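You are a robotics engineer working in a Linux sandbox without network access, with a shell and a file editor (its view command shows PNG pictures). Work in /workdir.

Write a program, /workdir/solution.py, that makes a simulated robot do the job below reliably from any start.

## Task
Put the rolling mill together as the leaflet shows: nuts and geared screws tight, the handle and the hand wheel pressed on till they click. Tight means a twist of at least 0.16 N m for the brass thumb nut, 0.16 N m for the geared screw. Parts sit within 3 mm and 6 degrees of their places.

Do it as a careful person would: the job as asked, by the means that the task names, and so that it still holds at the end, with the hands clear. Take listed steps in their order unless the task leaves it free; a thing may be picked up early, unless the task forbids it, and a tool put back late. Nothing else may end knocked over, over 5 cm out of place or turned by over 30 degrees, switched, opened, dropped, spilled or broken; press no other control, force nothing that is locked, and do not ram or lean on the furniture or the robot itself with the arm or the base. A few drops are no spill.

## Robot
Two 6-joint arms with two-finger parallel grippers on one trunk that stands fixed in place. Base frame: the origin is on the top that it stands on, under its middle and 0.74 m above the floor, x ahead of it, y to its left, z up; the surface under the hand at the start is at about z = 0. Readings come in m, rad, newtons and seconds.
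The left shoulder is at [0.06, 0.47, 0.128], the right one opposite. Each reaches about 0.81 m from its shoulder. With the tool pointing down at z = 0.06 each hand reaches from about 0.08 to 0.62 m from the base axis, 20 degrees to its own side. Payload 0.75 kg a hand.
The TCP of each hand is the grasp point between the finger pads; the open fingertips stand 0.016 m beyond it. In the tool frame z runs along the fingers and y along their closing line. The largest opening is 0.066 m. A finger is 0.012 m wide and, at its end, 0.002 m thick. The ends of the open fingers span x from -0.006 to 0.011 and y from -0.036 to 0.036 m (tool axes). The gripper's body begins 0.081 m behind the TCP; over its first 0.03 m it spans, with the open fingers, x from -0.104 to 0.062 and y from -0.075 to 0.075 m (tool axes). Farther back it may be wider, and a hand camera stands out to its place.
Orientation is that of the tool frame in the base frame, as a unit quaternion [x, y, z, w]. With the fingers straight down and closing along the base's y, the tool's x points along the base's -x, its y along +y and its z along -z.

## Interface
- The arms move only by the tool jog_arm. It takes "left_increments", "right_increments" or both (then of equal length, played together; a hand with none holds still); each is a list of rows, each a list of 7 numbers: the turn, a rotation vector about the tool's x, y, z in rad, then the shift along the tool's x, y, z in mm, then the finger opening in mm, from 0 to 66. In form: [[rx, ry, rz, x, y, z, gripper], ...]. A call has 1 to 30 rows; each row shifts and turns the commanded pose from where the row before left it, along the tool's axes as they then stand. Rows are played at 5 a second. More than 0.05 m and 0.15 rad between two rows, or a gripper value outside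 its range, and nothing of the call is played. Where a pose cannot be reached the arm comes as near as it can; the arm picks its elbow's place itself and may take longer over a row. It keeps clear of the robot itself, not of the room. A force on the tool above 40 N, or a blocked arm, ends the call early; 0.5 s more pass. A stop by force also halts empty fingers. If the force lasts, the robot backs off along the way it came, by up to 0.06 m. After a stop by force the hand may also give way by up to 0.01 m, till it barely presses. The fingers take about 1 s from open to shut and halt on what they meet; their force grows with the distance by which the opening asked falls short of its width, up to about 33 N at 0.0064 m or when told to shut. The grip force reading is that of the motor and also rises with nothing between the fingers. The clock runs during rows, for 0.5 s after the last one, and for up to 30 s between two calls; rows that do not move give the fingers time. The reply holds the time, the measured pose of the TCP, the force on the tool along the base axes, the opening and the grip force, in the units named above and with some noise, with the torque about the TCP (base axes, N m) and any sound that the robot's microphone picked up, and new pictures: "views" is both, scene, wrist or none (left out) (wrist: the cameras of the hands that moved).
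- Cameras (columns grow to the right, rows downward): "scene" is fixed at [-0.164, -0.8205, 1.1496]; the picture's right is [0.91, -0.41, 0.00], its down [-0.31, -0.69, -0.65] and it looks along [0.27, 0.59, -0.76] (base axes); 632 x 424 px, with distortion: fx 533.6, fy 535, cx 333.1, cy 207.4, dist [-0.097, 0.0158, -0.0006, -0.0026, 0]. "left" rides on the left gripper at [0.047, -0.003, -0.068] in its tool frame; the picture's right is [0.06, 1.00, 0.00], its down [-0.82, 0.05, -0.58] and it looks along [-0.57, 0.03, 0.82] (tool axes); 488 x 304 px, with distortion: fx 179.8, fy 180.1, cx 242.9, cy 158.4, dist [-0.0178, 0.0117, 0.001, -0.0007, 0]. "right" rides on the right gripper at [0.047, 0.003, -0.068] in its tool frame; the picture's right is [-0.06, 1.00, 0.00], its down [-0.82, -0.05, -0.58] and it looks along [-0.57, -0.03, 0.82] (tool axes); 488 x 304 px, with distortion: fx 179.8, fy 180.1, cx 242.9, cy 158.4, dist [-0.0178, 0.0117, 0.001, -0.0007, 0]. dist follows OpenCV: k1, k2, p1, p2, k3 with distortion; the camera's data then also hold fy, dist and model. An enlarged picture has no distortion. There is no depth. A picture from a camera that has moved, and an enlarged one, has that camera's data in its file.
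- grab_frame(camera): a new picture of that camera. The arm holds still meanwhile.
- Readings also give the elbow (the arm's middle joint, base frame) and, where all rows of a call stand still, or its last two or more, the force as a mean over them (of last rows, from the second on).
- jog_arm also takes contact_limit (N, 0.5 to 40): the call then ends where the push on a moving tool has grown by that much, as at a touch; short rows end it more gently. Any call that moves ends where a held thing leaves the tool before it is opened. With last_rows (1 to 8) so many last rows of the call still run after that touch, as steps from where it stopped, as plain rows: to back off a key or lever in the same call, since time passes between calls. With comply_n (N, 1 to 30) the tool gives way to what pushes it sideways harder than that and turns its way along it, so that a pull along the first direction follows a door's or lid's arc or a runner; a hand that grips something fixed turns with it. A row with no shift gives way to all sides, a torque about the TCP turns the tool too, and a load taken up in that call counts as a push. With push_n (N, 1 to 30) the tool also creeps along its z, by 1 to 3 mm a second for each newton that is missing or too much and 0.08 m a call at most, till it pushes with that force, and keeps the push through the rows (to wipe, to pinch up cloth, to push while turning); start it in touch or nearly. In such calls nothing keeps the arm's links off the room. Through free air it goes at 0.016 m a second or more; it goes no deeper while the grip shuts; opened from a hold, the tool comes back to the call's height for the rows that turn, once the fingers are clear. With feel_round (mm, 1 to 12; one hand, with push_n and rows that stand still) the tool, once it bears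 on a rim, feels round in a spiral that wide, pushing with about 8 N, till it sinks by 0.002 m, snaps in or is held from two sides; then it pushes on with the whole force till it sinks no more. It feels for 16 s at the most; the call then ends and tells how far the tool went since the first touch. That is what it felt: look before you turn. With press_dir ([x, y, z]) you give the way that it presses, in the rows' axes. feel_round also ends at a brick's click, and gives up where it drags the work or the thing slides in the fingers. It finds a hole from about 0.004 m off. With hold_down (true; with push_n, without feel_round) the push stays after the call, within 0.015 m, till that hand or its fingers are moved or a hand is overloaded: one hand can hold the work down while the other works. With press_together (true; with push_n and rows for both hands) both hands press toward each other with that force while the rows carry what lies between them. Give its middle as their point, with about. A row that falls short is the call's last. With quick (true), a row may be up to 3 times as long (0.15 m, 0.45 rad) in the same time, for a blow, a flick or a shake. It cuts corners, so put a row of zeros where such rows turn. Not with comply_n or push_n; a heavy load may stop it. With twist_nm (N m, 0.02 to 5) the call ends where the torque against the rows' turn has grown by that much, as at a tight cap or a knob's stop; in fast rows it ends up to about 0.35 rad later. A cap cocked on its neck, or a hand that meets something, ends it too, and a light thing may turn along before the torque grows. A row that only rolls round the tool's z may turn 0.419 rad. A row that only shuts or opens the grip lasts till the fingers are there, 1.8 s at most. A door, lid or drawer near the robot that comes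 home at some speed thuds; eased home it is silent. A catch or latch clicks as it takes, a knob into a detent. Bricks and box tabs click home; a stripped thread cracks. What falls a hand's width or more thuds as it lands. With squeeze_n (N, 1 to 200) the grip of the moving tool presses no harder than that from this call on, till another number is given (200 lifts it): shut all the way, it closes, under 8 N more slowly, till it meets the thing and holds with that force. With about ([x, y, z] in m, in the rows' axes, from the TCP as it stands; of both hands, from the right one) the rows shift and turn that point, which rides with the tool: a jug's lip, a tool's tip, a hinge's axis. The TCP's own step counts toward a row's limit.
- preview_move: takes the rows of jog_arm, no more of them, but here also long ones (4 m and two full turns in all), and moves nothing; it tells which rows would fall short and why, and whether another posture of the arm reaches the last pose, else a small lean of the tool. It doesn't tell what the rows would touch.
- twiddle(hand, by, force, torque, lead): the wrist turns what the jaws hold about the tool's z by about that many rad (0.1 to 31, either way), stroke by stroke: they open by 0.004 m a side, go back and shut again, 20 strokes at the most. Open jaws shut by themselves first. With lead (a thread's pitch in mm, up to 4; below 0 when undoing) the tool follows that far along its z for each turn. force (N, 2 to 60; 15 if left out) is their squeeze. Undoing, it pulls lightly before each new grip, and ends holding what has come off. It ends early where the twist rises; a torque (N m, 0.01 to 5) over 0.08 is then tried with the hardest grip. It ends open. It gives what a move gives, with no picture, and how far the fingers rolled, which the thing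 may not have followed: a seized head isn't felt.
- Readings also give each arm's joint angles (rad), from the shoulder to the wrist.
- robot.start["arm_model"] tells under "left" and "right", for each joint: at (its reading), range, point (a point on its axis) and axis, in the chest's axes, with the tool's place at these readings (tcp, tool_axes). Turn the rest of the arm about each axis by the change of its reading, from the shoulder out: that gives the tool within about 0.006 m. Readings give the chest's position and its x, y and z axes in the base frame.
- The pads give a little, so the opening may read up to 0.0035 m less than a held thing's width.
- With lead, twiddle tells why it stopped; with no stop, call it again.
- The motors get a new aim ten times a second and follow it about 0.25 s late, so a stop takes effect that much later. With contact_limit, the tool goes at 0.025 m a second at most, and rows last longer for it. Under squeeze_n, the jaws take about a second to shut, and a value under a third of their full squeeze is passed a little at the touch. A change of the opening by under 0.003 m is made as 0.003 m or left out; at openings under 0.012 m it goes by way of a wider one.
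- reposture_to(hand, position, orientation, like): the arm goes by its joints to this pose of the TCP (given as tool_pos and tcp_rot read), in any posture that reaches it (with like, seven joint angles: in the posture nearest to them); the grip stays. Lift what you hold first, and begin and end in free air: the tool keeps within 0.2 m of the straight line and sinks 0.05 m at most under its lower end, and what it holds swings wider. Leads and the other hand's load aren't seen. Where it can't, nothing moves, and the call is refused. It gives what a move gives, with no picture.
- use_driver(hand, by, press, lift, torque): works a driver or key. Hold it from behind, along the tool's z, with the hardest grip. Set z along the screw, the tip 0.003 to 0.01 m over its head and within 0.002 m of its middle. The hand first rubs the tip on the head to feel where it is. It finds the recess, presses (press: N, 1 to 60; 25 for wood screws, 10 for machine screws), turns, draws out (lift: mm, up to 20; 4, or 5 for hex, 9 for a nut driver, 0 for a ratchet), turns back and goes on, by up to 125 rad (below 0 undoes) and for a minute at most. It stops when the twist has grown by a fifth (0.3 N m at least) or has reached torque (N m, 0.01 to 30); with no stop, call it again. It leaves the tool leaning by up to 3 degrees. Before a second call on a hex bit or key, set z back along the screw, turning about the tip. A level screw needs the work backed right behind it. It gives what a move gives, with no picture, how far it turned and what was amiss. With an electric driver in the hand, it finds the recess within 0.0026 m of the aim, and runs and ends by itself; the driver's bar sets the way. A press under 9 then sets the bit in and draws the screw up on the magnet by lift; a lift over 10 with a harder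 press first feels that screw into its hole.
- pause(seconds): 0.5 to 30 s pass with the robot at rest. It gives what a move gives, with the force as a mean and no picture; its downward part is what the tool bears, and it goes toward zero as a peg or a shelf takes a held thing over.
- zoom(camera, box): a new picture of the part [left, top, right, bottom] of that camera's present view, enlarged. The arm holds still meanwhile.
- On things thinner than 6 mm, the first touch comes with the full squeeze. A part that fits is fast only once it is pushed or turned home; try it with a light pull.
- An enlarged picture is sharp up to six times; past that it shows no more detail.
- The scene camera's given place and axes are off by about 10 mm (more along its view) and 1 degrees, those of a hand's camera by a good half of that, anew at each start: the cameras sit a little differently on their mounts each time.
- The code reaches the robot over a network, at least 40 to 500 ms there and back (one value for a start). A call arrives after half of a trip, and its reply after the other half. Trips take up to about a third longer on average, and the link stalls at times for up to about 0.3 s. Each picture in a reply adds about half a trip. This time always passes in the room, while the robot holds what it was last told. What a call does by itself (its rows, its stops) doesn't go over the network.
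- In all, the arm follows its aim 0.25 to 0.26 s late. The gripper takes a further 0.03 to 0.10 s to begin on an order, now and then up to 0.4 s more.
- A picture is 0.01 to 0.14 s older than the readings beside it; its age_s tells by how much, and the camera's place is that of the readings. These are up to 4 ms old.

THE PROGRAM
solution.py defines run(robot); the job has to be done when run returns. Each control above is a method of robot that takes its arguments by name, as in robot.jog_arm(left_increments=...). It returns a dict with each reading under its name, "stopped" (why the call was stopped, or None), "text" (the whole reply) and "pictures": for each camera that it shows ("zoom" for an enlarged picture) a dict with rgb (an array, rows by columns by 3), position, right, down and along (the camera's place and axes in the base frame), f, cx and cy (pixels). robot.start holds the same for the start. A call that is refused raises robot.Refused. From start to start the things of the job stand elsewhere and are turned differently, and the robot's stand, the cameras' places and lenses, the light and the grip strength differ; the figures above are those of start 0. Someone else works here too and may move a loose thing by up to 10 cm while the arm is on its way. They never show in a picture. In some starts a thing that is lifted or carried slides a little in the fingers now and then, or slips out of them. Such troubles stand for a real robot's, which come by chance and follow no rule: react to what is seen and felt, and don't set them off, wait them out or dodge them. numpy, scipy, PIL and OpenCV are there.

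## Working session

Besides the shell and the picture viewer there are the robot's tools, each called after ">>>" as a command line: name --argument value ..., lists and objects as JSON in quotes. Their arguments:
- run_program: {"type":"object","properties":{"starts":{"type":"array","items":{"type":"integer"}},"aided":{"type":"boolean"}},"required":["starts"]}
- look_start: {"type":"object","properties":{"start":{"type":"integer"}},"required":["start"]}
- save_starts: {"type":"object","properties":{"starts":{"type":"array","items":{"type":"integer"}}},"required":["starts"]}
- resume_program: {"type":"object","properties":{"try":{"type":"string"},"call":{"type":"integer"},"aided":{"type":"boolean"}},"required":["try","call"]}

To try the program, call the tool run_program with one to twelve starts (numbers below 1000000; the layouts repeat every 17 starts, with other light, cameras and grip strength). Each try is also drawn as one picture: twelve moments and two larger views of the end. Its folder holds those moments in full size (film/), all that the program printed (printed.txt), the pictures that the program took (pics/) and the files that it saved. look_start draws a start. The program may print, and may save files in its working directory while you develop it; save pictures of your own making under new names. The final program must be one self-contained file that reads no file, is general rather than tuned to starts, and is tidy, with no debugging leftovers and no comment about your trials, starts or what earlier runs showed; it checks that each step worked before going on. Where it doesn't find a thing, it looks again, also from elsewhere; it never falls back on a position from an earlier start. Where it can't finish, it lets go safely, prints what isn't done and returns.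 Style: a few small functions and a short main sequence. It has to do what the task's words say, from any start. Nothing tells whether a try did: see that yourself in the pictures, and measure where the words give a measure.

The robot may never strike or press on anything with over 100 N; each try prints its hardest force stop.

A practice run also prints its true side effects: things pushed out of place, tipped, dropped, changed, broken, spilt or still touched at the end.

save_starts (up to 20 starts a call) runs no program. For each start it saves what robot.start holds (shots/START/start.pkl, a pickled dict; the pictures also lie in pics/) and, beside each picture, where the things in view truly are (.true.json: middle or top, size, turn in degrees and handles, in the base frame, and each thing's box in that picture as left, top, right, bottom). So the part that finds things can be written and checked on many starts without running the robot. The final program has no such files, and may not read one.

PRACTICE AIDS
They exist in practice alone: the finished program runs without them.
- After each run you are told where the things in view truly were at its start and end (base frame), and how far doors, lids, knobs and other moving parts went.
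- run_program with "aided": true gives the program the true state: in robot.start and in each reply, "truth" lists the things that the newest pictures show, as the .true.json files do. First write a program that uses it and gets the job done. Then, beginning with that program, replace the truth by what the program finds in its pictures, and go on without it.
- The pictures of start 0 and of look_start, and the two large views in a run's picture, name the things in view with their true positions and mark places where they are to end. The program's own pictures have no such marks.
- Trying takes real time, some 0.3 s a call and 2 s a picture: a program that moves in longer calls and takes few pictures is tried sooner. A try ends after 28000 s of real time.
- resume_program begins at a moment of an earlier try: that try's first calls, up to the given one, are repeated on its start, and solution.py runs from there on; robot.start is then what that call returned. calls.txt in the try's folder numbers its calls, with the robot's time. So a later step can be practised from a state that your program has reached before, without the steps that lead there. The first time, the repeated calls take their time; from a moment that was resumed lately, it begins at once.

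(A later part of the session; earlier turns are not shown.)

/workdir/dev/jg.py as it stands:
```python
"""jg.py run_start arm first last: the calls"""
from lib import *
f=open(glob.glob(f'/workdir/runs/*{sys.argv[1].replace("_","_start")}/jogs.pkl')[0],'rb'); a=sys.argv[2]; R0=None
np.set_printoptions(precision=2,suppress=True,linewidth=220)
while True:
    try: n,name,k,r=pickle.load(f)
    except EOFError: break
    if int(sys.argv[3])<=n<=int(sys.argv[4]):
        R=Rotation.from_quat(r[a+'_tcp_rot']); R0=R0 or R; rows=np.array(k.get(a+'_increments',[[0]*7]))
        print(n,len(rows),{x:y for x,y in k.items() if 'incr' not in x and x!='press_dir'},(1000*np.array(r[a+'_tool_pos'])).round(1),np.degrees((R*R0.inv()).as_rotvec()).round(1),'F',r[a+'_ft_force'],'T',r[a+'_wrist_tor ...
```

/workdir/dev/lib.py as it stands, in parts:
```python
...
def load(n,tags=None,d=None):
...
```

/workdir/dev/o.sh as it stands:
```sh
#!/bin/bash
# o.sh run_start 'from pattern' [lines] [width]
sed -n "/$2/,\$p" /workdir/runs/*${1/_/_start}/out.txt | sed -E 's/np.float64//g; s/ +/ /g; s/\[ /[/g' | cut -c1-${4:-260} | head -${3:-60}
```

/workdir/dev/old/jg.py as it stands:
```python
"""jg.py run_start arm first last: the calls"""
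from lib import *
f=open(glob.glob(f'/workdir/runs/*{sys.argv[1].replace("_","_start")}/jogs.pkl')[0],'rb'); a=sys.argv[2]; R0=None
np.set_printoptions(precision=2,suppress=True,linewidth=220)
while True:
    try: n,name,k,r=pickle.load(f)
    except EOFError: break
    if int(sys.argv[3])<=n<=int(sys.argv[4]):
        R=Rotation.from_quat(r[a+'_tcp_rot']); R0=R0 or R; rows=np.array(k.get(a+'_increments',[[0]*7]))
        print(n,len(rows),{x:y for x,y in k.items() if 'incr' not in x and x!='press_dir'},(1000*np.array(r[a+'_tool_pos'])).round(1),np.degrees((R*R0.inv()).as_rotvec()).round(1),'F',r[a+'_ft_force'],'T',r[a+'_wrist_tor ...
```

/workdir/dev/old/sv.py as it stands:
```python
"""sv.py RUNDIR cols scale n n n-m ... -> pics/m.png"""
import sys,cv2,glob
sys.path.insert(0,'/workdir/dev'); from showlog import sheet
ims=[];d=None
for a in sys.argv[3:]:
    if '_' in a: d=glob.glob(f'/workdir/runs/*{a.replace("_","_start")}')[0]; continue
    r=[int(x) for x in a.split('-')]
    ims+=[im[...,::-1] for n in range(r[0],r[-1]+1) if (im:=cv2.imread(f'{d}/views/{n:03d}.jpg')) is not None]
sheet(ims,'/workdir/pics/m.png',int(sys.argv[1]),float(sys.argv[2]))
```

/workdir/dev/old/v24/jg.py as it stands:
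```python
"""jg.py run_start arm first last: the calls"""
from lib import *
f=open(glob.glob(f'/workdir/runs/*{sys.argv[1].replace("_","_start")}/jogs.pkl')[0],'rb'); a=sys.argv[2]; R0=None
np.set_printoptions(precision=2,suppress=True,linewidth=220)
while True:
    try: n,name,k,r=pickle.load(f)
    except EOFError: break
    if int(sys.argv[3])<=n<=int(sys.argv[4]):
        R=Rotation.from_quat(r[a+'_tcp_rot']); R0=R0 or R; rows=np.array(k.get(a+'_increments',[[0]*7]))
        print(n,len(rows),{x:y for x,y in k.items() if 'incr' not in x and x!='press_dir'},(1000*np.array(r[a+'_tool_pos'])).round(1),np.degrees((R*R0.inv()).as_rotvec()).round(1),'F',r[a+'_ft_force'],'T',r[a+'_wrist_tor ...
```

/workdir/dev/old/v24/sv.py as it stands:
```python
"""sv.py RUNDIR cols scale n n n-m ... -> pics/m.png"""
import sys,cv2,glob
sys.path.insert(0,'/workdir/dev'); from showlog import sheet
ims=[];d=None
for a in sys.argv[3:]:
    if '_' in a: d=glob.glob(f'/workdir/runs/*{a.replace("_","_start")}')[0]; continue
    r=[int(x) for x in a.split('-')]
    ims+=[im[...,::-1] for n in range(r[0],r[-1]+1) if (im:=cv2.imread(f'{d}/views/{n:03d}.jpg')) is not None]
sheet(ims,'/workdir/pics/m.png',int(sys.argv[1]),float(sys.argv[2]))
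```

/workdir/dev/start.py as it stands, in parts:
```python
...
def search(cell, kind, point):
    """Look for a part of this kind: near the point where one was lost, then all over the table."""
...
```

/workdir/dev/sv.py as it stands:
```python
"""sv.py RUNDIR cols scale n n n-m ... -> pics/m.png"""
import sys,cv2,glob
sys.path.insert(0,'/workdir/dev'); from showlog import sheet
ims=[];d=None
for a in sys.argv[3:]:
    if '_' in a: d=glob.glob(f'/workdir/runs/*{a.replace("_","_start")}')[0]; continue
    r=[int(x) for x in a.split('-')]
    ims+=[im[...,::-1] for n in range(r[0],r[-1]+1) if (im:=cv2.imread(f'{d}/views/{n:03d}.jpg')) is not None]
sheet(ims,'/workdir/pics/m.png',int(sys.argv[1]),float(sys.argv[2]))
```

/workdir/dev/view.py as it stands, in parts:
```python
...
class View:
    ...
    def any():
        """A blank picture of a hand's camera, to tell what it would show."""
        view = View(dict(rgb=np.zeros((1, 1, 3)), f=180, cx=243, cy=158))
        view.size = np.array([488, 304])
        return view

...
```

```bash
cd /workdir/dev; export OMP_NUM_THREADS=1; python jg.py 026_20 right 1141 1146 | cut -c1-150; echo; python jg.py 026_22 right 1272 1277 | cut -c1-150; echo; python jg.py 026_25 right 939 946 | cut -c1-150; echo; cat > t23.py <<'E'
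from lib import *
np.set_printoptions(precision=1,suppress=True,linewidth=200)
def calls(d):
    f=open(d+'/jogs.pkl','rb')
    while True:
        try: yield pickle.load(f)
        except EOFError: return
for run in sorted(glob.glob('/workdir/runs/02[36]_*')):
    C=[c for c in calls(run) if c[1]=='jog_arm']
    for a,b in zip(C,C[1:]):
        if b[2].get('comply_n')==4:
            nm='left' if 'left_increments' in b[2] else 'right'; F=lambda c:np.array(c[3][nm+'_ft_force'])
            if np.linalg.norm(F(a))>9: print(run[-11:],b[0],F(a),F(b),'dt',round(b[3]['time']-a[3]['time'],2),'stopped' if a[3]['stopped'] else '',a[3].get('heard',''))
E
python t23.py | head -50; grep -rn "reposture" *.py old/*.py | head -3
```

```text
1141 4 {'comply_n': 4} [306.1 -48.   61.7] [0. 0. 0.] F [0.2, 0.0, 1.2] T [-0.12, -0.01, 0.0] q [ 1.14  0.35  1.72 -0.34  0.76 -0.29] 0.054 
1142 8 {'push_n': 12, 'comply_n': 2} [306.3 -47.5  61.8] [-1.4  0.3 -0.7] F [-0.8, -9.5, -0.3] T [0.01, -0.01, 0.17] q [ 1.14  0.36  1.69 -0.34  0.81 
1143 8 {'push_n': 16, 'comply_n': 2} [306.2 -46.3  62.1] [-2.6  0.5 -1.2] F [-4.3, -19.6, 0.6] T [-0.06, 0.05, 0.2] q [ 1.15  0.38  1.67 -0.34  0.84 -
1144 4 {'comply_n': 4} [306.2 -46.3  62. ] [-2.7  0.4 -1.3] F [-5.5, -19.3, -1.8] T [-0.15, 0.0, 0.26] q [ 1.15  0.38  1.67 -0.34  0.84 -0.28] 0.054 
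1145 2 {} [300.1 -39.1  64.6] [-0.9  1.1 -3.4] F [-5.8, -18.4, -1.7] T [0.89, -0.32, -0.19] q [ 1.16  0.38  1.66 -0.34  0.84 -0.23] 0.0654 
1146 6 {} [293.9 -56.2  71.5] [ 1.8  0.2 -2.3] F [3.6, 2.9, 0.4] T [-0.04, -0.06, 0.05] q [ 1.16  0.29  1.78 -0.35  0.75 -0.22] 0.0659 

1272 4 {'comply_n': 4} [298.  -57.5  62.8] [0. 0. 0.] F [-0.2, -0.8, 0.6] T [0.0, -0.06, -0.02] q [ 1.17  0.37  1.67 -0.37  0.92 -0.14] 0.0541 
1273 8 {'push_n': 12, 'comply_n': 2} [298.4 -56.7  63.1] [-1.5  0.6 -0.8] F [-2.5, -11.6, 0.1] T [0.02, 0.04, 0.08] q [ 1.17  0.39  1.63 -0.36  0.97 -
1274 8 {'push_n': 16, 'comply_n': 2} [297.8 -55.3  63.1] [-0.9 -0.4 -1.3] F [-3.1, -15.8, -1.3] T [-0.11, 0.1, 0.09] q [ 1.18  0.39  1.64 -0.39  0.96 
1275 4 {'comply_n': 4} [297.8 -55.3  63.1] [-0.9 -0.4 -1.3] F [-3.2, -17.6, -3.3] T [0.27, 0.2, 0.28] q [ 1.18  0.39  1.64 -0.39  0.96 -0.12] 0.0541 
1276 2 {} [292.6 -52.7  62.4] [ 0.1  0.3 -3.2] F [-5.1, -16.3, -7.0] T [0.72, -0.2, -0.17] q [ 1.19  0.39  1.64 -0.38  0.96 -0.07] 0.0654 
1277 6 {} [272.7 -41.2  99.3] [ 2.1  0.  -2.7] F [0.8, -0.4, -3.5] T [0.11, -0.04, 0.02] q [ 1.24  0.33  1.6  -0.36  1.03 -0.07] 0.0659 

939 5 {'contact_limit': 16} [299.6 -84.6  65.6] [0. 0. 0.] F [-1.1, -4.2, -0.3] T [0.06, 0.01, 0.05] q [ 1.1   0.22  1.92 -0.34  0.64 -0.38] 0.0547 
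940 8 {'push_n': 12, 'comply_n': 2} [300.2 -81.4  64.8] [-1.1  0.1 -0.5] F [-1.9, -11.3, -1.2] T [-0.01, -0.03, 0.17] q [ 1.11  0.24  1.89 -0.34  0.68
941 8 {'push_n': 16, 'comply_n': 2} [300.2 -80.4  64.6] [-2.1  0.3 -1.8] F [-3.6, -19.1, 0.6] T [-0.01, 0.0, 0.14] q [ 1.12  0.25  1.86 -0.35  0.71 -0
942 8 {'push_n': 20, 'comply_n': 2} [300.1 -79.   64.7] [-2.7  0.2 -2.3] F [-4.9, -24.5, 2.4] T [-0.08, -0.01, 0.24] q [ 1.12  0.26  1.85 -0.36  0.73 
943 4 {'comply_n': 4} [298.4 -79.3  64.6] [-1.8 -0.2 -2. ] F [6.7, -3.2, 0.2] T [-0.22, 0.02, -0.02] q [ 1.12  0.25  1.87 -0.37  0.7  -0.32] 0.0547 
944 2 {} [291.6 -74.4  66.6] [-1.1 -0.1 -1.5] F [5.2, 0.9, -0.8] T [-0.13, -0.08, -0.08] q [ 1.14  0.25  1.87 -0.36  0.7  -0.32] 0.0659 
945 6 {} [274.9 -96.5  74.2] [ 1.2 -0.   1. ] F [1.8, 3.7, 1.1] T [-0.08, -0.02, -0.02] q [ 1.14  0.14  2.   -0.35  0.62 -0.35] 0.0659 
946 9 {} [287.3 -99.8 158.6] [ 15.6  17.4 -28.6] F [0.2, 1.5, -2.2] T [0.02, -0.1, 0.0] q [ 1.02  0.02  1.85  0.    0.85 -0.12] 0.0656 

023_start21 452 [ 2.1 -0.8 13.7] [ 2.  -0.1 13. ] dt 1.7  
023_start22 521 [ 0.8  0.4 11.1] [ 0.4  0.6 11.9] dt 1.5  
023_start25 360 [ -4.1 -12.8   7.1] [ -3.8 -13.4   7.2] dt 2.3  
023_start27 678 [-3.5 -4.2 12.4] [-4.1 -3.7 11.5] dt 1.6  
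023_start29 108 [-3.3  0.1 10.7] [-3.9  0.8  3.2] dt 1.5  
023_start29 658 [-12.6 -26.6  16.9] [-11.9 -26.8  16.6] dt 1.5  
023_start29 670 [ -6.7 -14.6   9.7] [ -7.3 -17.    9.6] dt 1.5  
023_start29 911 [ 4.5 -4.1  8. ] [ 3.2 -5.4  8.3] dt 1.5  
026_start20 410 [ 9.7 14.1  6. ] [ 9.4 13.1  5.3] dt 1.5  
026_start20 861 [1.1 4.4 7.8] [2.2 5.  5.9] dt 1.4 stopped 
026_start20 1144 [ -4.3 -19.6   0.6] [ -5.5 -19.3  -1.8] dt 1.4  snap
026_start22 1275 [ -3.1 -15.8  -1.3] [ -3.2 -17.6  -3.3] dt 1.5  snap
026_start25 916 [ -4.1 -22.8   2.2] [ -3.8 -23.2   1.9] dt 1.6  snap
026_start25 943 [ -4.9 -24.5   2.4] [ 6.7 -3.2  0.2] dt 1.7  snap
026_start26 1142 [  2.4 -11.9  -3.7] [  2.7 -14.3  -3.1] dt 1.4  
026_start26 1168 [ -4.6 -32.7  -2.1] [ -4.2 -31.8  -1.5] dt 1.5  
026_start28 248 [  0.9 -11.8   3.3] [ 2.3 -2.  11.2] dt 1.6  
026_start28 319 [ 1.9 -1.  12.9] [ 1.9 -1.3 13.1] dt 1.6  
026_start28 1113 [ -4.5 -24.2   0.4] [ -4.5 -24.1  -0.3] dt 1.5  snap
026_start28 1139 [ -4.8 -25.4   1.3] [ 5.  -3.9  1.8] dt 1.6  snap
026_start29 341 [-1.6  5.3  8.4] [-1.5  4.   6.4] dt 1.5  
026_start33 23 [-0.7 -1.7 10.3] [ 0.1 -2.8  9.5] dt 1.4  
e5.py:7:        R.take(robot.reposture_to(hand='right',position=[p/1000 for p in P],orientation=[0,1,0,0],like=[float(v) for v in R.q])); print(R.r['text'][:60],R.p)
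old/e5.py:7:        R.take(robot.reposture_to(hand='right',position=[p/1000 for p in P],orientation=[0,1,0,0],like=[float(v) for v in R.q])); print(R.r['text'][:60],R.p)
```

```bash
cd /workdir/dev; ./o.sh 026_21 'DROPPED pressure' 16 200; ./o.sh 026_29 'v11[89]\]' 14 200; python sv.py 3 0.6 026_21 77-79 026_29 121-123
```

```text
[221 429s v75] DROPPED pressure block 22 40 [256. 165. 249.] [('black pressure block', [315.0, 37.0, 100.0], [29.0, 44.0, 18.0]), ('black pressure block', [261.0, 251.0, 18.0], [29.0, 44.0, 18.0])]
[221 429s v75] MISHAP the pressure block slipped out of the fingers [256. 165. 249.]
[227 439s v77] search 0 [('pressure block', [260.0, 250.0, 18.0], (0.8), 0)]
[227 439s v77] PLAN pressure block [260. 250. 18.] left 3.9 w 29.2 tilt 30 30 drop 7.0 direct
[229 446s v78] identify pressure block ('pressure block', 0.86, array([0.72, -0.2 , 0.11]), 1)
[232 450s v79] at part 0.82 [-0.2 1. 0.8 0.2 -0. 0.2] [0. -0.5 1.4]
[233 452s v79] gripped 28.8 of 29.2 force 33.0
[235 455s v80] in hand True 0.91 28.8 [-0. -0.4 1.3 -0.5 0.1 0.1]
[238 461s v82] look (True, True) mill 0.81 [0.2 1.3 0.3 0.2 0. -0.2] load 0.77 [-0. 0.1 -0.2 -0.8 -0.7 0.1] [0.6 -1.32 67.36]
[241 464s v84] look (True, True) mill 0.8 [0.4 -0.1 0.2 -0. -0.1 -0. ] load 0.85 [0. 0. -0.1 0.3 -0.2 -0.1] [-0.73 -0.21 35.24]
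[242 467s v84] near [-0.1 -0.36 27.56] 0.42
[243 468s v84] sink [-0.03 -0.46 21.68] to 20 [0.8 -4. -0.8]
[244 471s v84] sink [0.65 0.37 6.99] to 5.5 [0.4 0.6 0.6]
[250 483s v86] guesses [(0.9, [-0.2, -0.5, 5.5]), (0.9, [-0.1, -0.2, 5.8]), (0.9, [-0.1, 0.1, 6.1]), (0.68, [-0.2, -0.4, 9.5]), (0.51, [-0.5, 0.2, 16.3]), (0.51, [-0.6, -0.0, 25.3])]
[250 483s v86] inspect 0.9 [0.26 0.21 5.82] [-0.1 -0.7 0.1]
[253 489s v88] guesses [(0.87, [-0.6, 0.3, 4.9]), (0.87, [-0.3, 0.2, 5.4]), (0.87, [0.0, 0.2, 5.8]), (0.82, [0.4, -0.3, 6.3]), (0.35, [0.0, -0.9, 16.0]), (0.29, [1.1, -1.2, 25.3])]
```

View /workdir/pics/m.png

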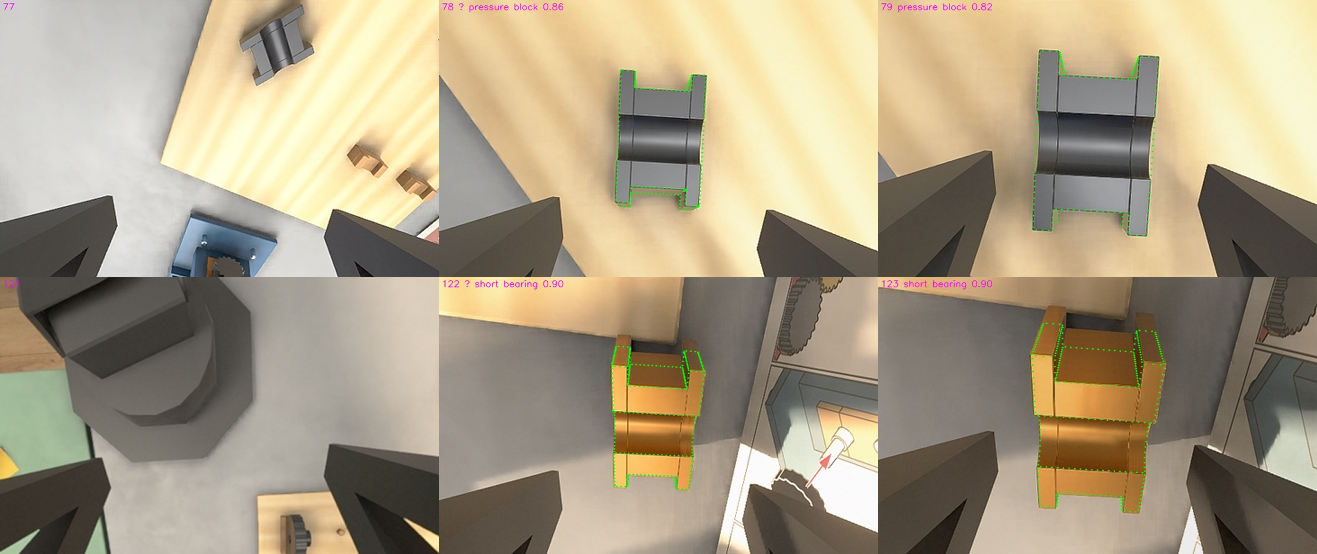

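```bash
cd /workdir/runs; for d in 01[6-9]_* 02[0-35]_* 026_*; do [ -f $d/out.txt ] && awk -v d=$d '/STEP/{s=$NF} /DROPPED/{skip=1} /MISHAP.*slipped/{ if(!skip) print d, "step", s, $2, $6,$7; skip=0}' $d/out.txt; done | column -c 200
```

```text
bash: column: command not found
```

```bash
cd /workdir/dev; cat tp2.py; cat ed.py; ./o.sh 026_29 'no plan' 6 200; grep -n "no plan" ../runs/026_*/out.txt | awk '{print $1,$3,$6,$7,$8,$9,$10,$11,$12}' | cut -c9-120 | uniq -f2 | head -30
```

```text
from lib import *
def plans(c,which=range(20),W=0):
    for i in which:
        s=STEPS[i]; t=time.time(); th=[x for x in c.loose() if x.kind is s.kind]
        if not th: print('  missing',s.kind.name); continue
        th=min(th,key=lambda e:np.linalg.norm(e.middle-apply(c.frame.pose,s.seat[:3,3]))); txt=f'  {i} {s.kind.name:15s} {th.middle.round()}'; worst=0
        for k in range(3):
            tg=s.place(c,th); p=plan(Place(c,th,th.pose),tg)
            if not p: txt+=' NONE'; worst=99; break
            txt+=f' | {p.arm.name[0]} c{p.cost:.1f} w{p.grasp.width:.0f} tilt {angle(p.take[1][:3,2],-Z):.0f}/{angle(p.put[1][:3,2],-Z):.0f} open {p.take[2]:.0f}/{p.put[2]:.0f} drop {p.put[3]:.0f}'
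            worst+=p.cost
            if p.target is tg: break
            th.pose=p.target.pose; txt+=f' to {th.middle.round()}'
        if worst>W or k: print(txt,f'{time.time()-t:.1f}s')
        th.seat=s.seat; c.place_mill(c.frame.pose)
if __name__=='__main__':
  for n in map(int,sys.argv[1:]):
    c=cell_from(sorted(glob.glob(f'/workdir/runs/*_start{n}/cp_start.pkl'))[-1],n)
    if os.path.exists(f'/tmp/det/{n}_0.pkl'): c.things=[t for t in c.things if t.kind not in PARTS]+[Thing(KK[d[0]],d[1]) for d in pickle.load(open(f'/tmp/det/{n}_0.pkl','rb'))]
    print('start',n,c.frame.pose[:2,3]); plans(c,W=float(os.environ.get('W',2.5)))
def sub(f,a,b):
    s=open(f).read(); assert s.count(a)==1,(f,a,s.count(a)); open(f,'w').write(s.replace(a,b))
[128 311s v50] no plan short bearing [125. 0. 11.] 180
[132 327s v52] tilted short bearing [126. -0. 11.] 0.74 0.73 4
[132 327s v52] search 0 [('short bearing', [126.0, -0.0, 11.0], (0.74), 0)]
[132 327s v52] PLAN short bearing [126. -0. 11.] right 0.8 w 29.2 tilt 15 15 drop 14.0 direct
[135 342s v53] identify short bearing ('short bearing', 0.97, array([0.01, 1.2 , -0.14]), 179)
[135 342s v53] no plan short bearing [126. 1. 11.] 179
026_start20/out.txt:303:[499 v162] washer [320. -80. 2.] 18  
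026_start21/out.txt:151:[253 v88] pressure block [319. -62. 106.] 1 
026_start22/out.txt:273:[496 v180] washer [353. 124. 1.] 0  
026_start22/out.txt:286:[516 v188] washer [317. -63. 1.] 0  
026_start22/out.txt:314:[560 v204] washer [531. 239. -2.] 16  
026_start22/out.txt:316:[565 v206] washer [698. 140. 1.] 0  
026_start22/out.txt:340:[658 v247] washer [ 159. -418. 8.] 89 
026_start22/out.txt:348:[670 v252] washer [ 160. -420. 7.] 84 
026_start22/out.txt:351:[674 v254] washer [ 159. -418. 9.] 88 
026_start22/out.txt:366:[702 v264] washer [ 149. -407. 8.] 85 
026_start23/out.txt:68:[130 v40] plain roller [416. 301. 25.] 90 
026_start23/out.txt:73:[138 v44] plain roller [416. 301. 24.] 91 
026_start25/out.txt:228:[352 v126] washer [ 315. -102. 1.] 0 
026_start25/out.txt:249:[389 v142] washer [352. 91. 4.] 22  
026_start25/out.txt:295:[467 v170] thumb nut [ 199. -135. 10.] 91
026_start26/out.txt:281:[483 v163] washer [ 287. -200. 10.] 0 
026_start26/out.txt:283:[487 v165] washer [ 287. -201. 10.] 0 
026_start26/out.txt:318:[553 v190] washer [ 151. -415. 8.] 92 
026_start26/out.txt:441:[855 v259] geared screw [317. -41. 29.] 64 
026_start26/out.txt:444:[859 v261] geared screw [318. -41. 28.] 64 
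026_start26/out.txt:447:[863 v263] geared screw [251. 66. 23.] 54 
026_start26/out.txt:560:[1185 v395] hand wheel [286. -98. 20.] 180 
026_start29/out.txt:42:[128 v50] short bearing [125. 0. 11.] 180 
026_start29/out.txt:47:[135 v53] short bearing [126. 1. 11.] 179 
026_start29/out.txt:49:[140 v55] short bearing [126. -1. 11.] 180 
026_start29/out.txt:52:[145 v57] short bearing [126. 0. 12.] 177 
026_start29/out.txt:244:[1002 v446] gear guard [216. 398. 39.] 102 
026_start31/out.txt:434:[1068 v240] geared screw [ 407. -193. 35.] 180
026_start31/out.txt:436:[1072 v242] geared screw [ 407. -192. 35.] 180
026_start31/out.txt:438:[1076 v244] geared screw [ 407. -192. 35.] 179
```

```bash
cd /workdir/runs; for d in 01[6-9]_* 02[0-35]_* 026_*; do [ -f $d/out.txt ] && awk -v d=$d '/STEP/{s=$NF} /DROPPED/{skip=1} /MISHAP.*slipped/{ if(!skip) printf "%s s%s %s %s; ", d, s, $2, $6; skip=0}' $d/out.txt; done; echo; ls -d 0*_start* | cut -c1-3 | uniq -c | tr '\n' ' '
```

```text
016_start0 s 288s tall; 017_start9 s 180s short; 017_start9 s 210s short; 019_start0 s 23s bridge; 022_start0 s1 292s short; 022_start7 s17 1447s brass; 023_start26 s0 165s short; 023_start26 s7 582s pressure; 023_start28 s4 414s tall; 023_start29 s10 716s bridge; 023_start31 s7 557s pressure; 026_start20 s8 496s feed; 026_start20 s11 922s washer; 026_start26 s9 701s gear; 026_start31 s8 419s feed; 
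      1 002       1 003       1 004       1 005       3 006       1 007       1 008       3 009       3 010      12 011       3 012       2 013       1 014       1 015       3 016       4 017       4 018       4 019      12 020       8 021       6 022      12 023       1 024       1 025      11 026 
```

```bash
cd /workdir/runs; grep -h -A3 -B2 "grazed" 026_*/out.txt | grep -v "> jog" | sed -E 's/ +/ /g' | cut -c1-150 | head -70
```

```text
[458 918s v150] at part 1.0 [ 1.5 0.5 -0.9 -0.3 0. -0. ] [ 0.3 -0.6 7.8]
[459 919s v150] grazed [ 1.2 -0.9 -1.3 0.2 -0.1 -0.1] [-0.4 -0.1 3.3]
[460 920s v150] gripped 16.1 of 17.6 force 28.4
[461 922s v150] MISHAP the washer slipped out of the fingers [326. -82. 28.]
--
[508 1041s v166] at part 0.96 [-0.1 -0.8 -0.4 0.2 -0.4 0.1] [-2.2 -1.6 9.2]
[509 1043s v166] grazed [-0. -1.2 -0.5 0.4 -0.3 0. ] [-0.6 1. 1.6]
[510 1044s v166] gripped 16.3 of 17.6 force 29.0
[512 1047s v167] in hand True 0.82 16.1 [-0. 1.2 -0.1 0.9 -0.3 0. ]
[516 1054s v169] look (True, True) mill 0.49 [-0.7 0.7 -0.9 0.3 0.3 -0.2] load 0.85 [-0. 0.1 0.2 0.1 0.1 0. ] [-0.2 0.44 27.6 ]
--
[316 678s v115] at part 0.93 [ 0.8 0.9 0.8 0. 0.2 -0.4] [-3. -2.5 1.3]
[317 680s v115] grazed [ 0.2 0.8 0.9 0.1 0.1 -0.5] [-3.8 -3.1 4.1]
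[318 681s v115] gripped 16.3 of 17.6 force 33.0
[320 684s v116] in hand True 0.92 16.3 [ 0. 0.1 -0.4 0.1 -0.2 -0. ]
[324 693s v118] look (True, True) mill 0.84 [ 0.6 -0.5 -0.1 -0.3 -0.1 -0.1] load 0.94 [ 0. -0.1 -0.2 0.3 -0.2 -0. ] [-0.7 1.15 29.5 ]
--
[398 1019s v146] at part 0.83 [-0.4 0.6 -2.1 0.1 -0.1 0.2] [-1.3 4. 8.2]
[399 1021s v146] grazed [-0.4 0.6 -2. 0.1 -0.1 0.2] [0.5 2. 3.8]
[400 1022s v146] gripped 0.0 of 17.6 force 24.6
[400 1022s v146] MISHAP the fingers missed the washer [362. 112. 17.]
[406 1035s v148] search 0 [('washer', [344.0, 95.0, 1.0], np.float64(0.89), 0)]
--
[419 1092s v153] at part 0.45 [-0.3 0.2 -1.7 -0.1 0.2 -0.1] [0.1 4.3 7.7]
[420 1093s v153] grazed [-0.2 0.6 -1.7 -0.2 0.3 -0.6] [0.1 0.7 2.7]
[421 1095s v153] gripped 0.0 of 17.6 force 25.3
[421 1095s v153] MISHAP the fingers missed the washer [361. 113. 17.]
[423 1098s v153] FAILED 12
--
[399 676s v137] at part 0.91 [-0.7 -1. 0.6 -0.1 -0.1 0.2] [-1. -0.5 -2.7]
[400 678s v137] grazed [-2.4 -1.9 0.2 0.2 -0.6 0.2] [ 0.2 -0.4 -0.2]
[401 679s v137] gripped 0.0 of 17.6 force 25.8
[401 679s v137] MISHAP the fingers missed the washer [ 236. -191. 28.]
[407 690s v139] search 0 [('washer', [234.0, -197.0, 10.0], np.float64(1.0), 0)]
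--
[413 706s v141] at part 0.91 [ 0.5 -0.4 1.1 0. 0.2 0.1] [ 0.5 1.5 -2.4]
[414 708s v141] grazed [-1.4 -1.5 0.7 0.4 -0.4 0.1] [ 0.8 1.9 -0.4]
[415 710s v141] gripped 0.0 of 17.6 force 22.6
[415 710s v141] MISHAP the fingers missed the washer [ 236. -191. 28.]
[421 720s v143] search 0 [('washer', [239.0, -197.0, 10.0], np.float64(1.0), 0)]
--
[428 738s v145] at part 0.94 [ 0.4 -0.2 1. 0.1 -0. -0.1] [-0.2 0.3 -3.2]
[429 740s v145] grazed [-1. -0.8 0.7 0.3 -0.4 -0.1] [ 0.1 0.5 -0.1]
[430 741s v145] gripped 0.0 of 17.6 force 22.8
[430 741s v145] MISHAP the fingers missed the washer [ 240. -193. 28.]
[436 752s v147] search 0 [('washer', [239.0, -197.0, 10.0], np.float64(1.0), 0)]
--
[442 769s v149] at part 0.93 [ 0.1 0.2 0.1 -0. 0.2 0.1] [-0.4 -0.6 -2. ]
[443 770s v149] grazed [-1.2 -0.5 -0.2 0.1 -0.1 0.2] [ 0.2 -0.3 0.3]
[444 772s v149] gripped 0.0 of 17.6 force 26.5
[444 772s v149] MISHAP the fingers missed the washer [ 240. -191. 29.]
[450 782s v151] search 0 [('washer', [239.0, -197.0, 10.0], np.float64(0.99), 0)]
--
[456 799s v153] at part 0.95 [ 0.3 0.4 0.2 -0.1 0.1 -0. ] [ 0.8 1. -2.3]
[457 801s v153] grazed [-1.9 -0.7 0.1 0.2 -0.5 -0. ] [ 0.5 1.1 -0.8]
[458 802s v153] gripped 0.0 of 17.6 force 25.4
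[458 802s v153] MISHAP the fingers missed the washer [ 240. -193. 29.]
[464 813s v155] search 0 [('washer', [239.0, -197.0, 10.0], np.float64(0.99), 0)]
--
[471 831s v157] at part 0.92 [ 0.2 0.4 0.3 -0.1 0.2 0.4] [ 0. 0.7 -2. ]
[472 833s v157] grazed [-1.1 0.5 -0.3 0. -0.1 0.4] [ 0.1 0.1 -0.5]
[473 834s v157] gripped 0.0 of 17.6 force 25.1
[473 834s v157] MISHAP the fingers missed the washer [ 240. -191. 28.]
[479 845s v159] search 0 [('washer', [239.0, -197.0, 10.0], np.float64(1.0), 0)]
--
[484 861s v161] at part 0.86 [-0.6 0.6 -0.2 0.2 -0.3 -0.4] [0.7 0.7 0.9]
[485 862s v161] grazed [-0.5 0.8 2.2 0.2 -0.4 -0.4] [-1.3 -0.1 9. ]
[486 864s v161] gripped 16.6 of 17.6 force 33.2
[488 866s v162] in hand True 0.83 16.6 [ 0.1 -0.7 -0.1 -2.4 0.6 0. ]
[492 874s v164] look (True, True) mill 0.75 [-0.4 0.9 -0.1 0.2 0.1 0.1] load 0.91 [-0. -0.2 0.2 4.1 -0.3 -0. ] [-0.64 0.26 32.76]
```

```bash
cd /workdir/runs; python - <<'E'
import re,glob,collections
R=collections.defaultdict(list)
for f in sorted(glob.glob('02[36]_*/out.txt')):
    L=open(f).read().split('\n')
    for i,l in enumerate(L):
        m=re.search(r"v(\d+)\]\s+identify ([a-z ]+) (None|\('[a-z ]+', (?:np.float64\()?([\d.]+))",l)
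        if m:
            s=float(m[4] or 0); out='?'
            for k in L[i+1:i+8]:
                if 'in hand True' in k: out='ok'; break
                if 'MISHAP' in k: out=' '.join(k.split('MISHAP')[1].split('[')[0].split()[-3:]); break
                if 'PLAN' in k or 'no plan' in k: out='replan'; break
            R[m[2]].append((s,out,f[:3]+'_'+f[9:11].strip('/')+':'+m[1]))
for k,v in R.items():
    ok=sorted(s for s,o,_ in v if o=='ok')
    print(k,'ok n',len(ok),ok[:5],'| others',[(s,o[:9],w) for s,o,w in sorted(v) if o not in('ok',) and (s>0.44 or k not in('washer','thumb nut','geared screw','handle','pressure block'))][:14], 'rejected',sum(s<.45 for s,_,_ in v))
E
```

```text
short bearing ok n 58 [0.84, 0.85, 0.86, 0.86, 0.87] | others [(0.46, 'replan', '023_21:49'), (0.87, 'where it ', '026_26:6'), (0.93, 'of the fi', '023_26:40'), (0.96, 'replan', '026_27:55'), (0.96, 'replan', '026_29:47'), (0.96, 'where it ', '026_27:42'), (0.97, 'replan', '026_29:53'), (0.98, '?', '026_27:56'), (0.98, 'the short', '023_23:40'), (0.98, 'the short', '023_23:44'), (0.98, 'the short', '026_23:1'), (0.99, 'the short', '026_23:5')] rejected 0
plain roller ok n 22 [0.47, 0.55, 0.55, 0.58, 0.59] | others [] rejected 0
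tall bearing ok n 45 [0.83, 0.88, 0.88, 0.89, 0.89] | others [(0.0, 'is not th', '026_20:41'), (0.86, 'replan', '026_28:42'), (0.98, 'where it ', '023_27:83')] rejected 1
grooved roller ok n 18 [0.69, 0.7, 0.71, 0.72, 0.73] | others [] rejected 0
pressure block ok n 39 [0.76, 0.82, 0.82, 0.83, 0.83] | others [(0.57, 'replan', '026_21:91'), (0.75, 'where it ', '026_22:122'), (0.82, 'of the fi', '023_26:108'), (0.93, 'the press', '026_21:70')] rejected 5
feed table ok n 29 [0.64, 0.73, 0.79, 0.8, 0.82] | others [(0.0, 'is not th', '026_29:243'), (0.0, 'is not th', '026_29:246'), (0.0, 'is not th', '026_29:251'), (0.33, 'is not th', '026_20:96'), (0.39, 'is not th', '026_20:93'), (0.43, 'is not th', '026_21:214'), (0.93, 'of the fi', '026_20:89'), (0.97, 'where it ', '026_29:239')] rejected 6
gear guard ok n 14 [0.8, 0.82, 0.82, 0.82, 0.83] | others [(0.0, 'is not th', '026_29:412'), (0.2, 'is not th', '026_29:368'), (0.28, 'is not th', '026_29:363'), (0.28, 'is not th', '026_29:406'), (0.37, 'is not th', '026_29:403'), (0.39, 'is not th', '026_29:515'), (0.4, 'is not th', '026_29:409'), (0.58, '?', '026_29:518'), (0.62, 'the gear ', '026_29:511'), (0.83, 'replan', '026_20:117'), (0.84, 'replan', '023_22:177'), (0.86, 'replan', '026_26:123'), (0.87, 'replan', '026_31:106'), (0.88, 'replan', '023_21:131')] rejected 7
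bridge ok n 17 [0.85, 0.93, 0.93, 0.94, 0.95] | others [] rejected 0
washer ok n 35 [0.69, 0.75, 0.78, 0.8, 0.8] | others [(0.49, 'to the wa', '026_26:193'), (0.6, 'missed th', '026_25:152'), (0.62, 'missed th', '026_25:145'), (0.9, 'missed th', '026_31:144'), (0.9, 'missed th', '026_31:148'), (0.9, 'missed th', '026_31:156'), (0.91, 'missed th', '026_31:136'), (0.91, 'missed th', '026_31:152'), (0.96, 'missed th', '026_31:140'), (0.97, 'missed th', '026_26:184'), (1.0, 'of the fi', '026_20:149')] rejected 19
thumb nut ok n 44 [0.61, 0.61, 0.64, 0.66, 0.66] | others [(0.49, 'the thumb', '026_25:176'), (0.59, 'replan', '026_25:180'), (0.61, 'replan', '026_25:170'), (0.67, 'replan', '023_22:212'), (0.68, 'replan', '026_26:203')] rejected 4
geared screw ok n 35 [0.62, 0.64, 0.66, 0.66, 0.73] | others [(0.45, 'replan', '026_22:315'), (0.5, 'replan', '026_22:311'), (0.57, 'the geare', '026_22:292')] rejected 4
brass gear ok n 19 [0.71, 0.73, 0.78, 0.81, 0.82] | others [] rejected 0
handle ok n 18 [0.86, 0.87, 0.88, 0.88, 0.89] | others [(0.81, 'replan', '026_25:242'), (0.87, 'replan', '023_22:259')] rejected 4
hand wheel ok n 18 [0.74, 0.74, 0.75, 0.76, 0.77] | others [(0.82, 'replan', '023_22:270')] rejected 0
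```

```bash
cd /workdir/dev; ./o.sh 026_20 'v89\]' 22 170 | grep -v "> "; python sv.py 3 0.6 026_20 91-99
```

```text
[258 487s v89] identify feed table ('feed table', 0.93, array([1.17, -1.6 , 0.6 ]), 0)
[262 492s v90] at part 0.92 [-0.1 1.1 0.8 -0.1 -0.1 -0. ] [2.2 0.9 -1.1]
[263 494s v90] gripped 53.4 of 53.6 force 29.4
[264 496s v90] MISHAP the feed table slipped out of the fingers [437. -286. 111.]
[270 505s v92] search 0 [('feed table', [413.0, -282.0, 25.0], (0.83), 75)]
[270 505s v92] PLAN feed table [413. -282. 25.] right 6.2 w 53.6 tilt 15 60 drop 0.0 [125. -45. 0.]
[272 516s v93] identify feed table ('feed table', 0.39, array([12.62, 17.55, 2.35]), 69)
[272 516s v93] MISHAP the feed table is not there [372. -288. 118.]
[278 527s v95] search 0 [('feed table', [413.0, -282.0, 25.0], (0.78), 76)]
[278 527s v95] PLAN feed table [413. -282. 25.] right 7.0 w 53.6 tilt 16 60 drop 0.0 [125. -45. 0.]
[280 539s v96] identify feed table ('feed table', 0.33, array([28.02, -13.11, 16.49]), 2)
[280 539s v96] MISHAP the feed table is not there [372. -289. 117.]
[286 550s v98] search 0 [('feed table', [413.0, -282.0, 25.0], (0.79), 76)]
[286 550s v98] PLAN feed table [413. -282. 25.] right 7.6 w 53.6 tilt 16 60 drop 0.0 [125. -45. 0.]
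[288 565s v99] identify feed table ('feed table', 0.64, array([2.07, -0.46, 0.29]), 76)
[293 572s v100] at part 0.65 [0.2 1.7 0.4 -0.1 -0. 0.3] [0.1 -0.1 -2.2]
[294 574s v100] gripped 53.4 of 53.6 force 28.3
[296 576s v101] in hand True 0.7 53.4 [-0.4 0.6 0.3 -0.2 0.3 -0.2]
[301 591s v102] set down [-1.4 -2. 1.5 -0.6 0. -0.2] [0.5 -2. 8. ]
[303 595s v102] PLAN feed table [125. -45. 33.] right 0.8 w 53.6 tilt 15 15 drop 0.0 direct
[305 600s v103] identify feed table ('feed table', 0.93, array([-0.17, 0.13, -0.52]), 1)
```

View /workdir/pics/m.png

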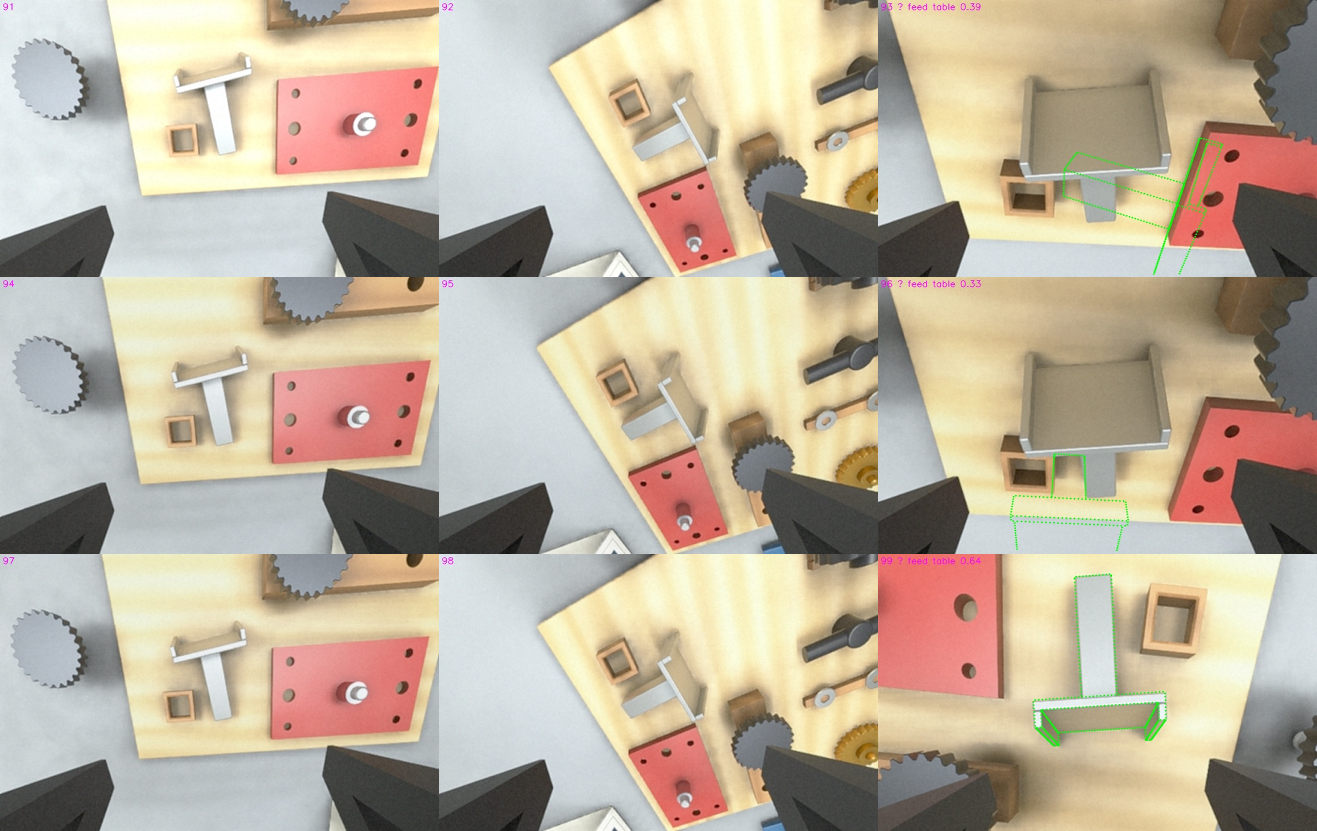

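```bash
cd /workdir/dev; ./o.sh 026_22 'v309\]' 14 150 | grep -v "> "; ./o.sh 026_29 'DROPPED gear guard' 14 150 | grep -v "> "; python sv.py 4 0.45 026_22 309-312 026_29 361-364 367-368 402-403
```

```text
[784 1896s v348] DROPPED gear guard 14 18 [289. 122. 261.] [('gear guard', [331.0, 109.0, 19.0], [19.0, 80.0, 97.0])]
[784 1896s v348] SLIP the gear guard slipped out of the fingers [-3.04 1.55 145.82]
[789 1905s v350] wide look 0.4
[790 1905s v351] guesses [(0.24, [-1.7, 0.3, 0.8]), (0.24, [-1.8, 0.8, 5.9]), (0.42, [-4.2, -5.4, 12.6]), (0.43, [-4.2, -4.8, 16.3])]
[790 1905s v351] inspect 0.43 [-3.69 -0.55 16.11] [-5. 0.7 3.3]
[793 1909s v353] wide look 0.35
[794 1909s v354] guesses [(0.26, [5.3, -3.1, 6.5]), (0.23, [3.5, -2.4, 10.7]), (0.26, [2.6, -1.4, 13.1]), (0.23, [0.5, -4.0, 18.3])]
[797 1914s v356] wide look 0.43
[798 1914s v357] guesses [(0.35, [-4.6, -1.0, 0.8]), (0.26, [-2.6, -0.4, 6.0]), (0.47, [-4.5, -6.0, 12.7]), (0.47, [-4.5, -4.7, 16.3])]
[798 1914s v357] inspect 0.47 [-3.39 -0.56 12.34] [-6.4 1.5 3.6]
[798 1914s v357] PLAN gear guard [288. 123. 76.] left 0.1 w 44 tilt 9 8 drop 0.0 direct
[801 1922s v358] MISHAP the gear guard is not where it was [295. 125. 154.]
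[807 1933s v360] odd gear guard [([324.0, 109.0, 18.0], 0.86, 89), ([324.0, 109.0, 20.0], 0.84, 90), ([323.0, 109.0, 27.0], 0.67, 94), ([322.0, 108.0,
[807 1933s v360] search 0 []
```

View /workdir/pics/m.png

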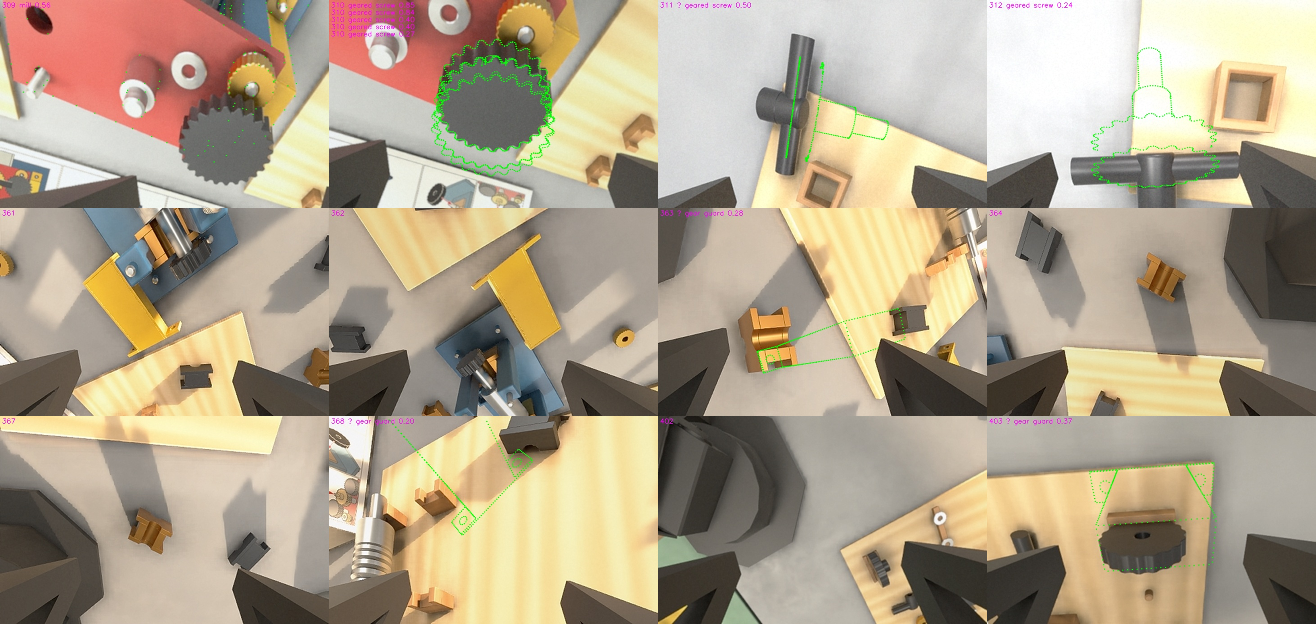

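```bash
cd /workdir/runs; python - <<'E'
import re,glob,collections
R=collections.defaultdict(list)
for f in sorted(glob.glob('026_*/out.txt')):
    L=open(f).read().split('\n')
    for i,l in enumerate(L):
        m=re.search(r"v(\d+)\] search (\d) \[\('([a-z ]+)', \[(.*?)\], np.float64\(([\d.]+)\), (\d+)",l)
        if m:
            out='?'; odd='o' if ' odd ' in L[i-1] else ''
            for k in L[i+1:i+4]:
                if 'no plan' in k: out='noplan'; break
                mm=re.search(r"identify [a-z ]+ (None|\('[a-z ]+', (?:np.float64\()?([\d.]+))",k)
                if mm: out='true' if float(mm[2] or 0)>0.6 else 'false'; break
            R[m[3]].append((out,m[5][1:]+odd))
for k,v in R.items():
    print(k,*[f'\n     {o}: '+' '.join(sorted(s for oo,s in v if oo==o)) for o in ('true','false','noplan') if any(oo==o for oo,_ in v)])
E
```

```text
short bearing 
     true: .74 .84 .85 .85 .86 .87 .88 .88 .91 .94 .95 
     noplan: .86 .87o
tall bearing 
     true: .82 .89 .89 .92o .93
feed table 
     true: .69 .79 .81 .81 .86 .86 .91 
     false: .69 .75o .78 .81 .83
gear guard 
     true: .68 .73 .75 
     false: .61o .66o .69o .7 .71o .72 .79o
washer 
     true: .0 .0 .0 .0 .0 .0 .0 .0 .78 .84 .84o .92 .96 .99 .99 
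     false: .0 .58 .66 .67 .76 .76o .78 .78o .78o .79o .79o .8 .81o .82o .83o .88o .88o .89 
     noplan: .0 .0 .0 .0 .0 .0 .0 .0 .63 .71 .78o .79o .83 .84o .84o .88o .94 .97 .99 .99
thumb nut 
     true: .66o .74 .78o .84 .85 .86 .92 .95 
     false: .65 .65o .69o .6o .71 .71o
geared screw 
     true: .6 .62o .71o .78o 
     false: .59o .59o .59o .71o .8o 
     noplan: .59o .66o .71o .79 .8 .82 .85o
brass gear 
     true: .77 .81 .84
handle 
     true: .94 .94o .95 
     false: .6 .6o .72o .84o
hand wheel 
     true: .88o .9 
     noplan: .85 .86 .87 .87
pressure block 
     true: .8 .8 .8 .83 .96 
     false: .61o .65o .71o .71o .74o .97o
plain roller 
     noplan: .69 .72 .76o
grooved roller 
     noplan: .95o
```

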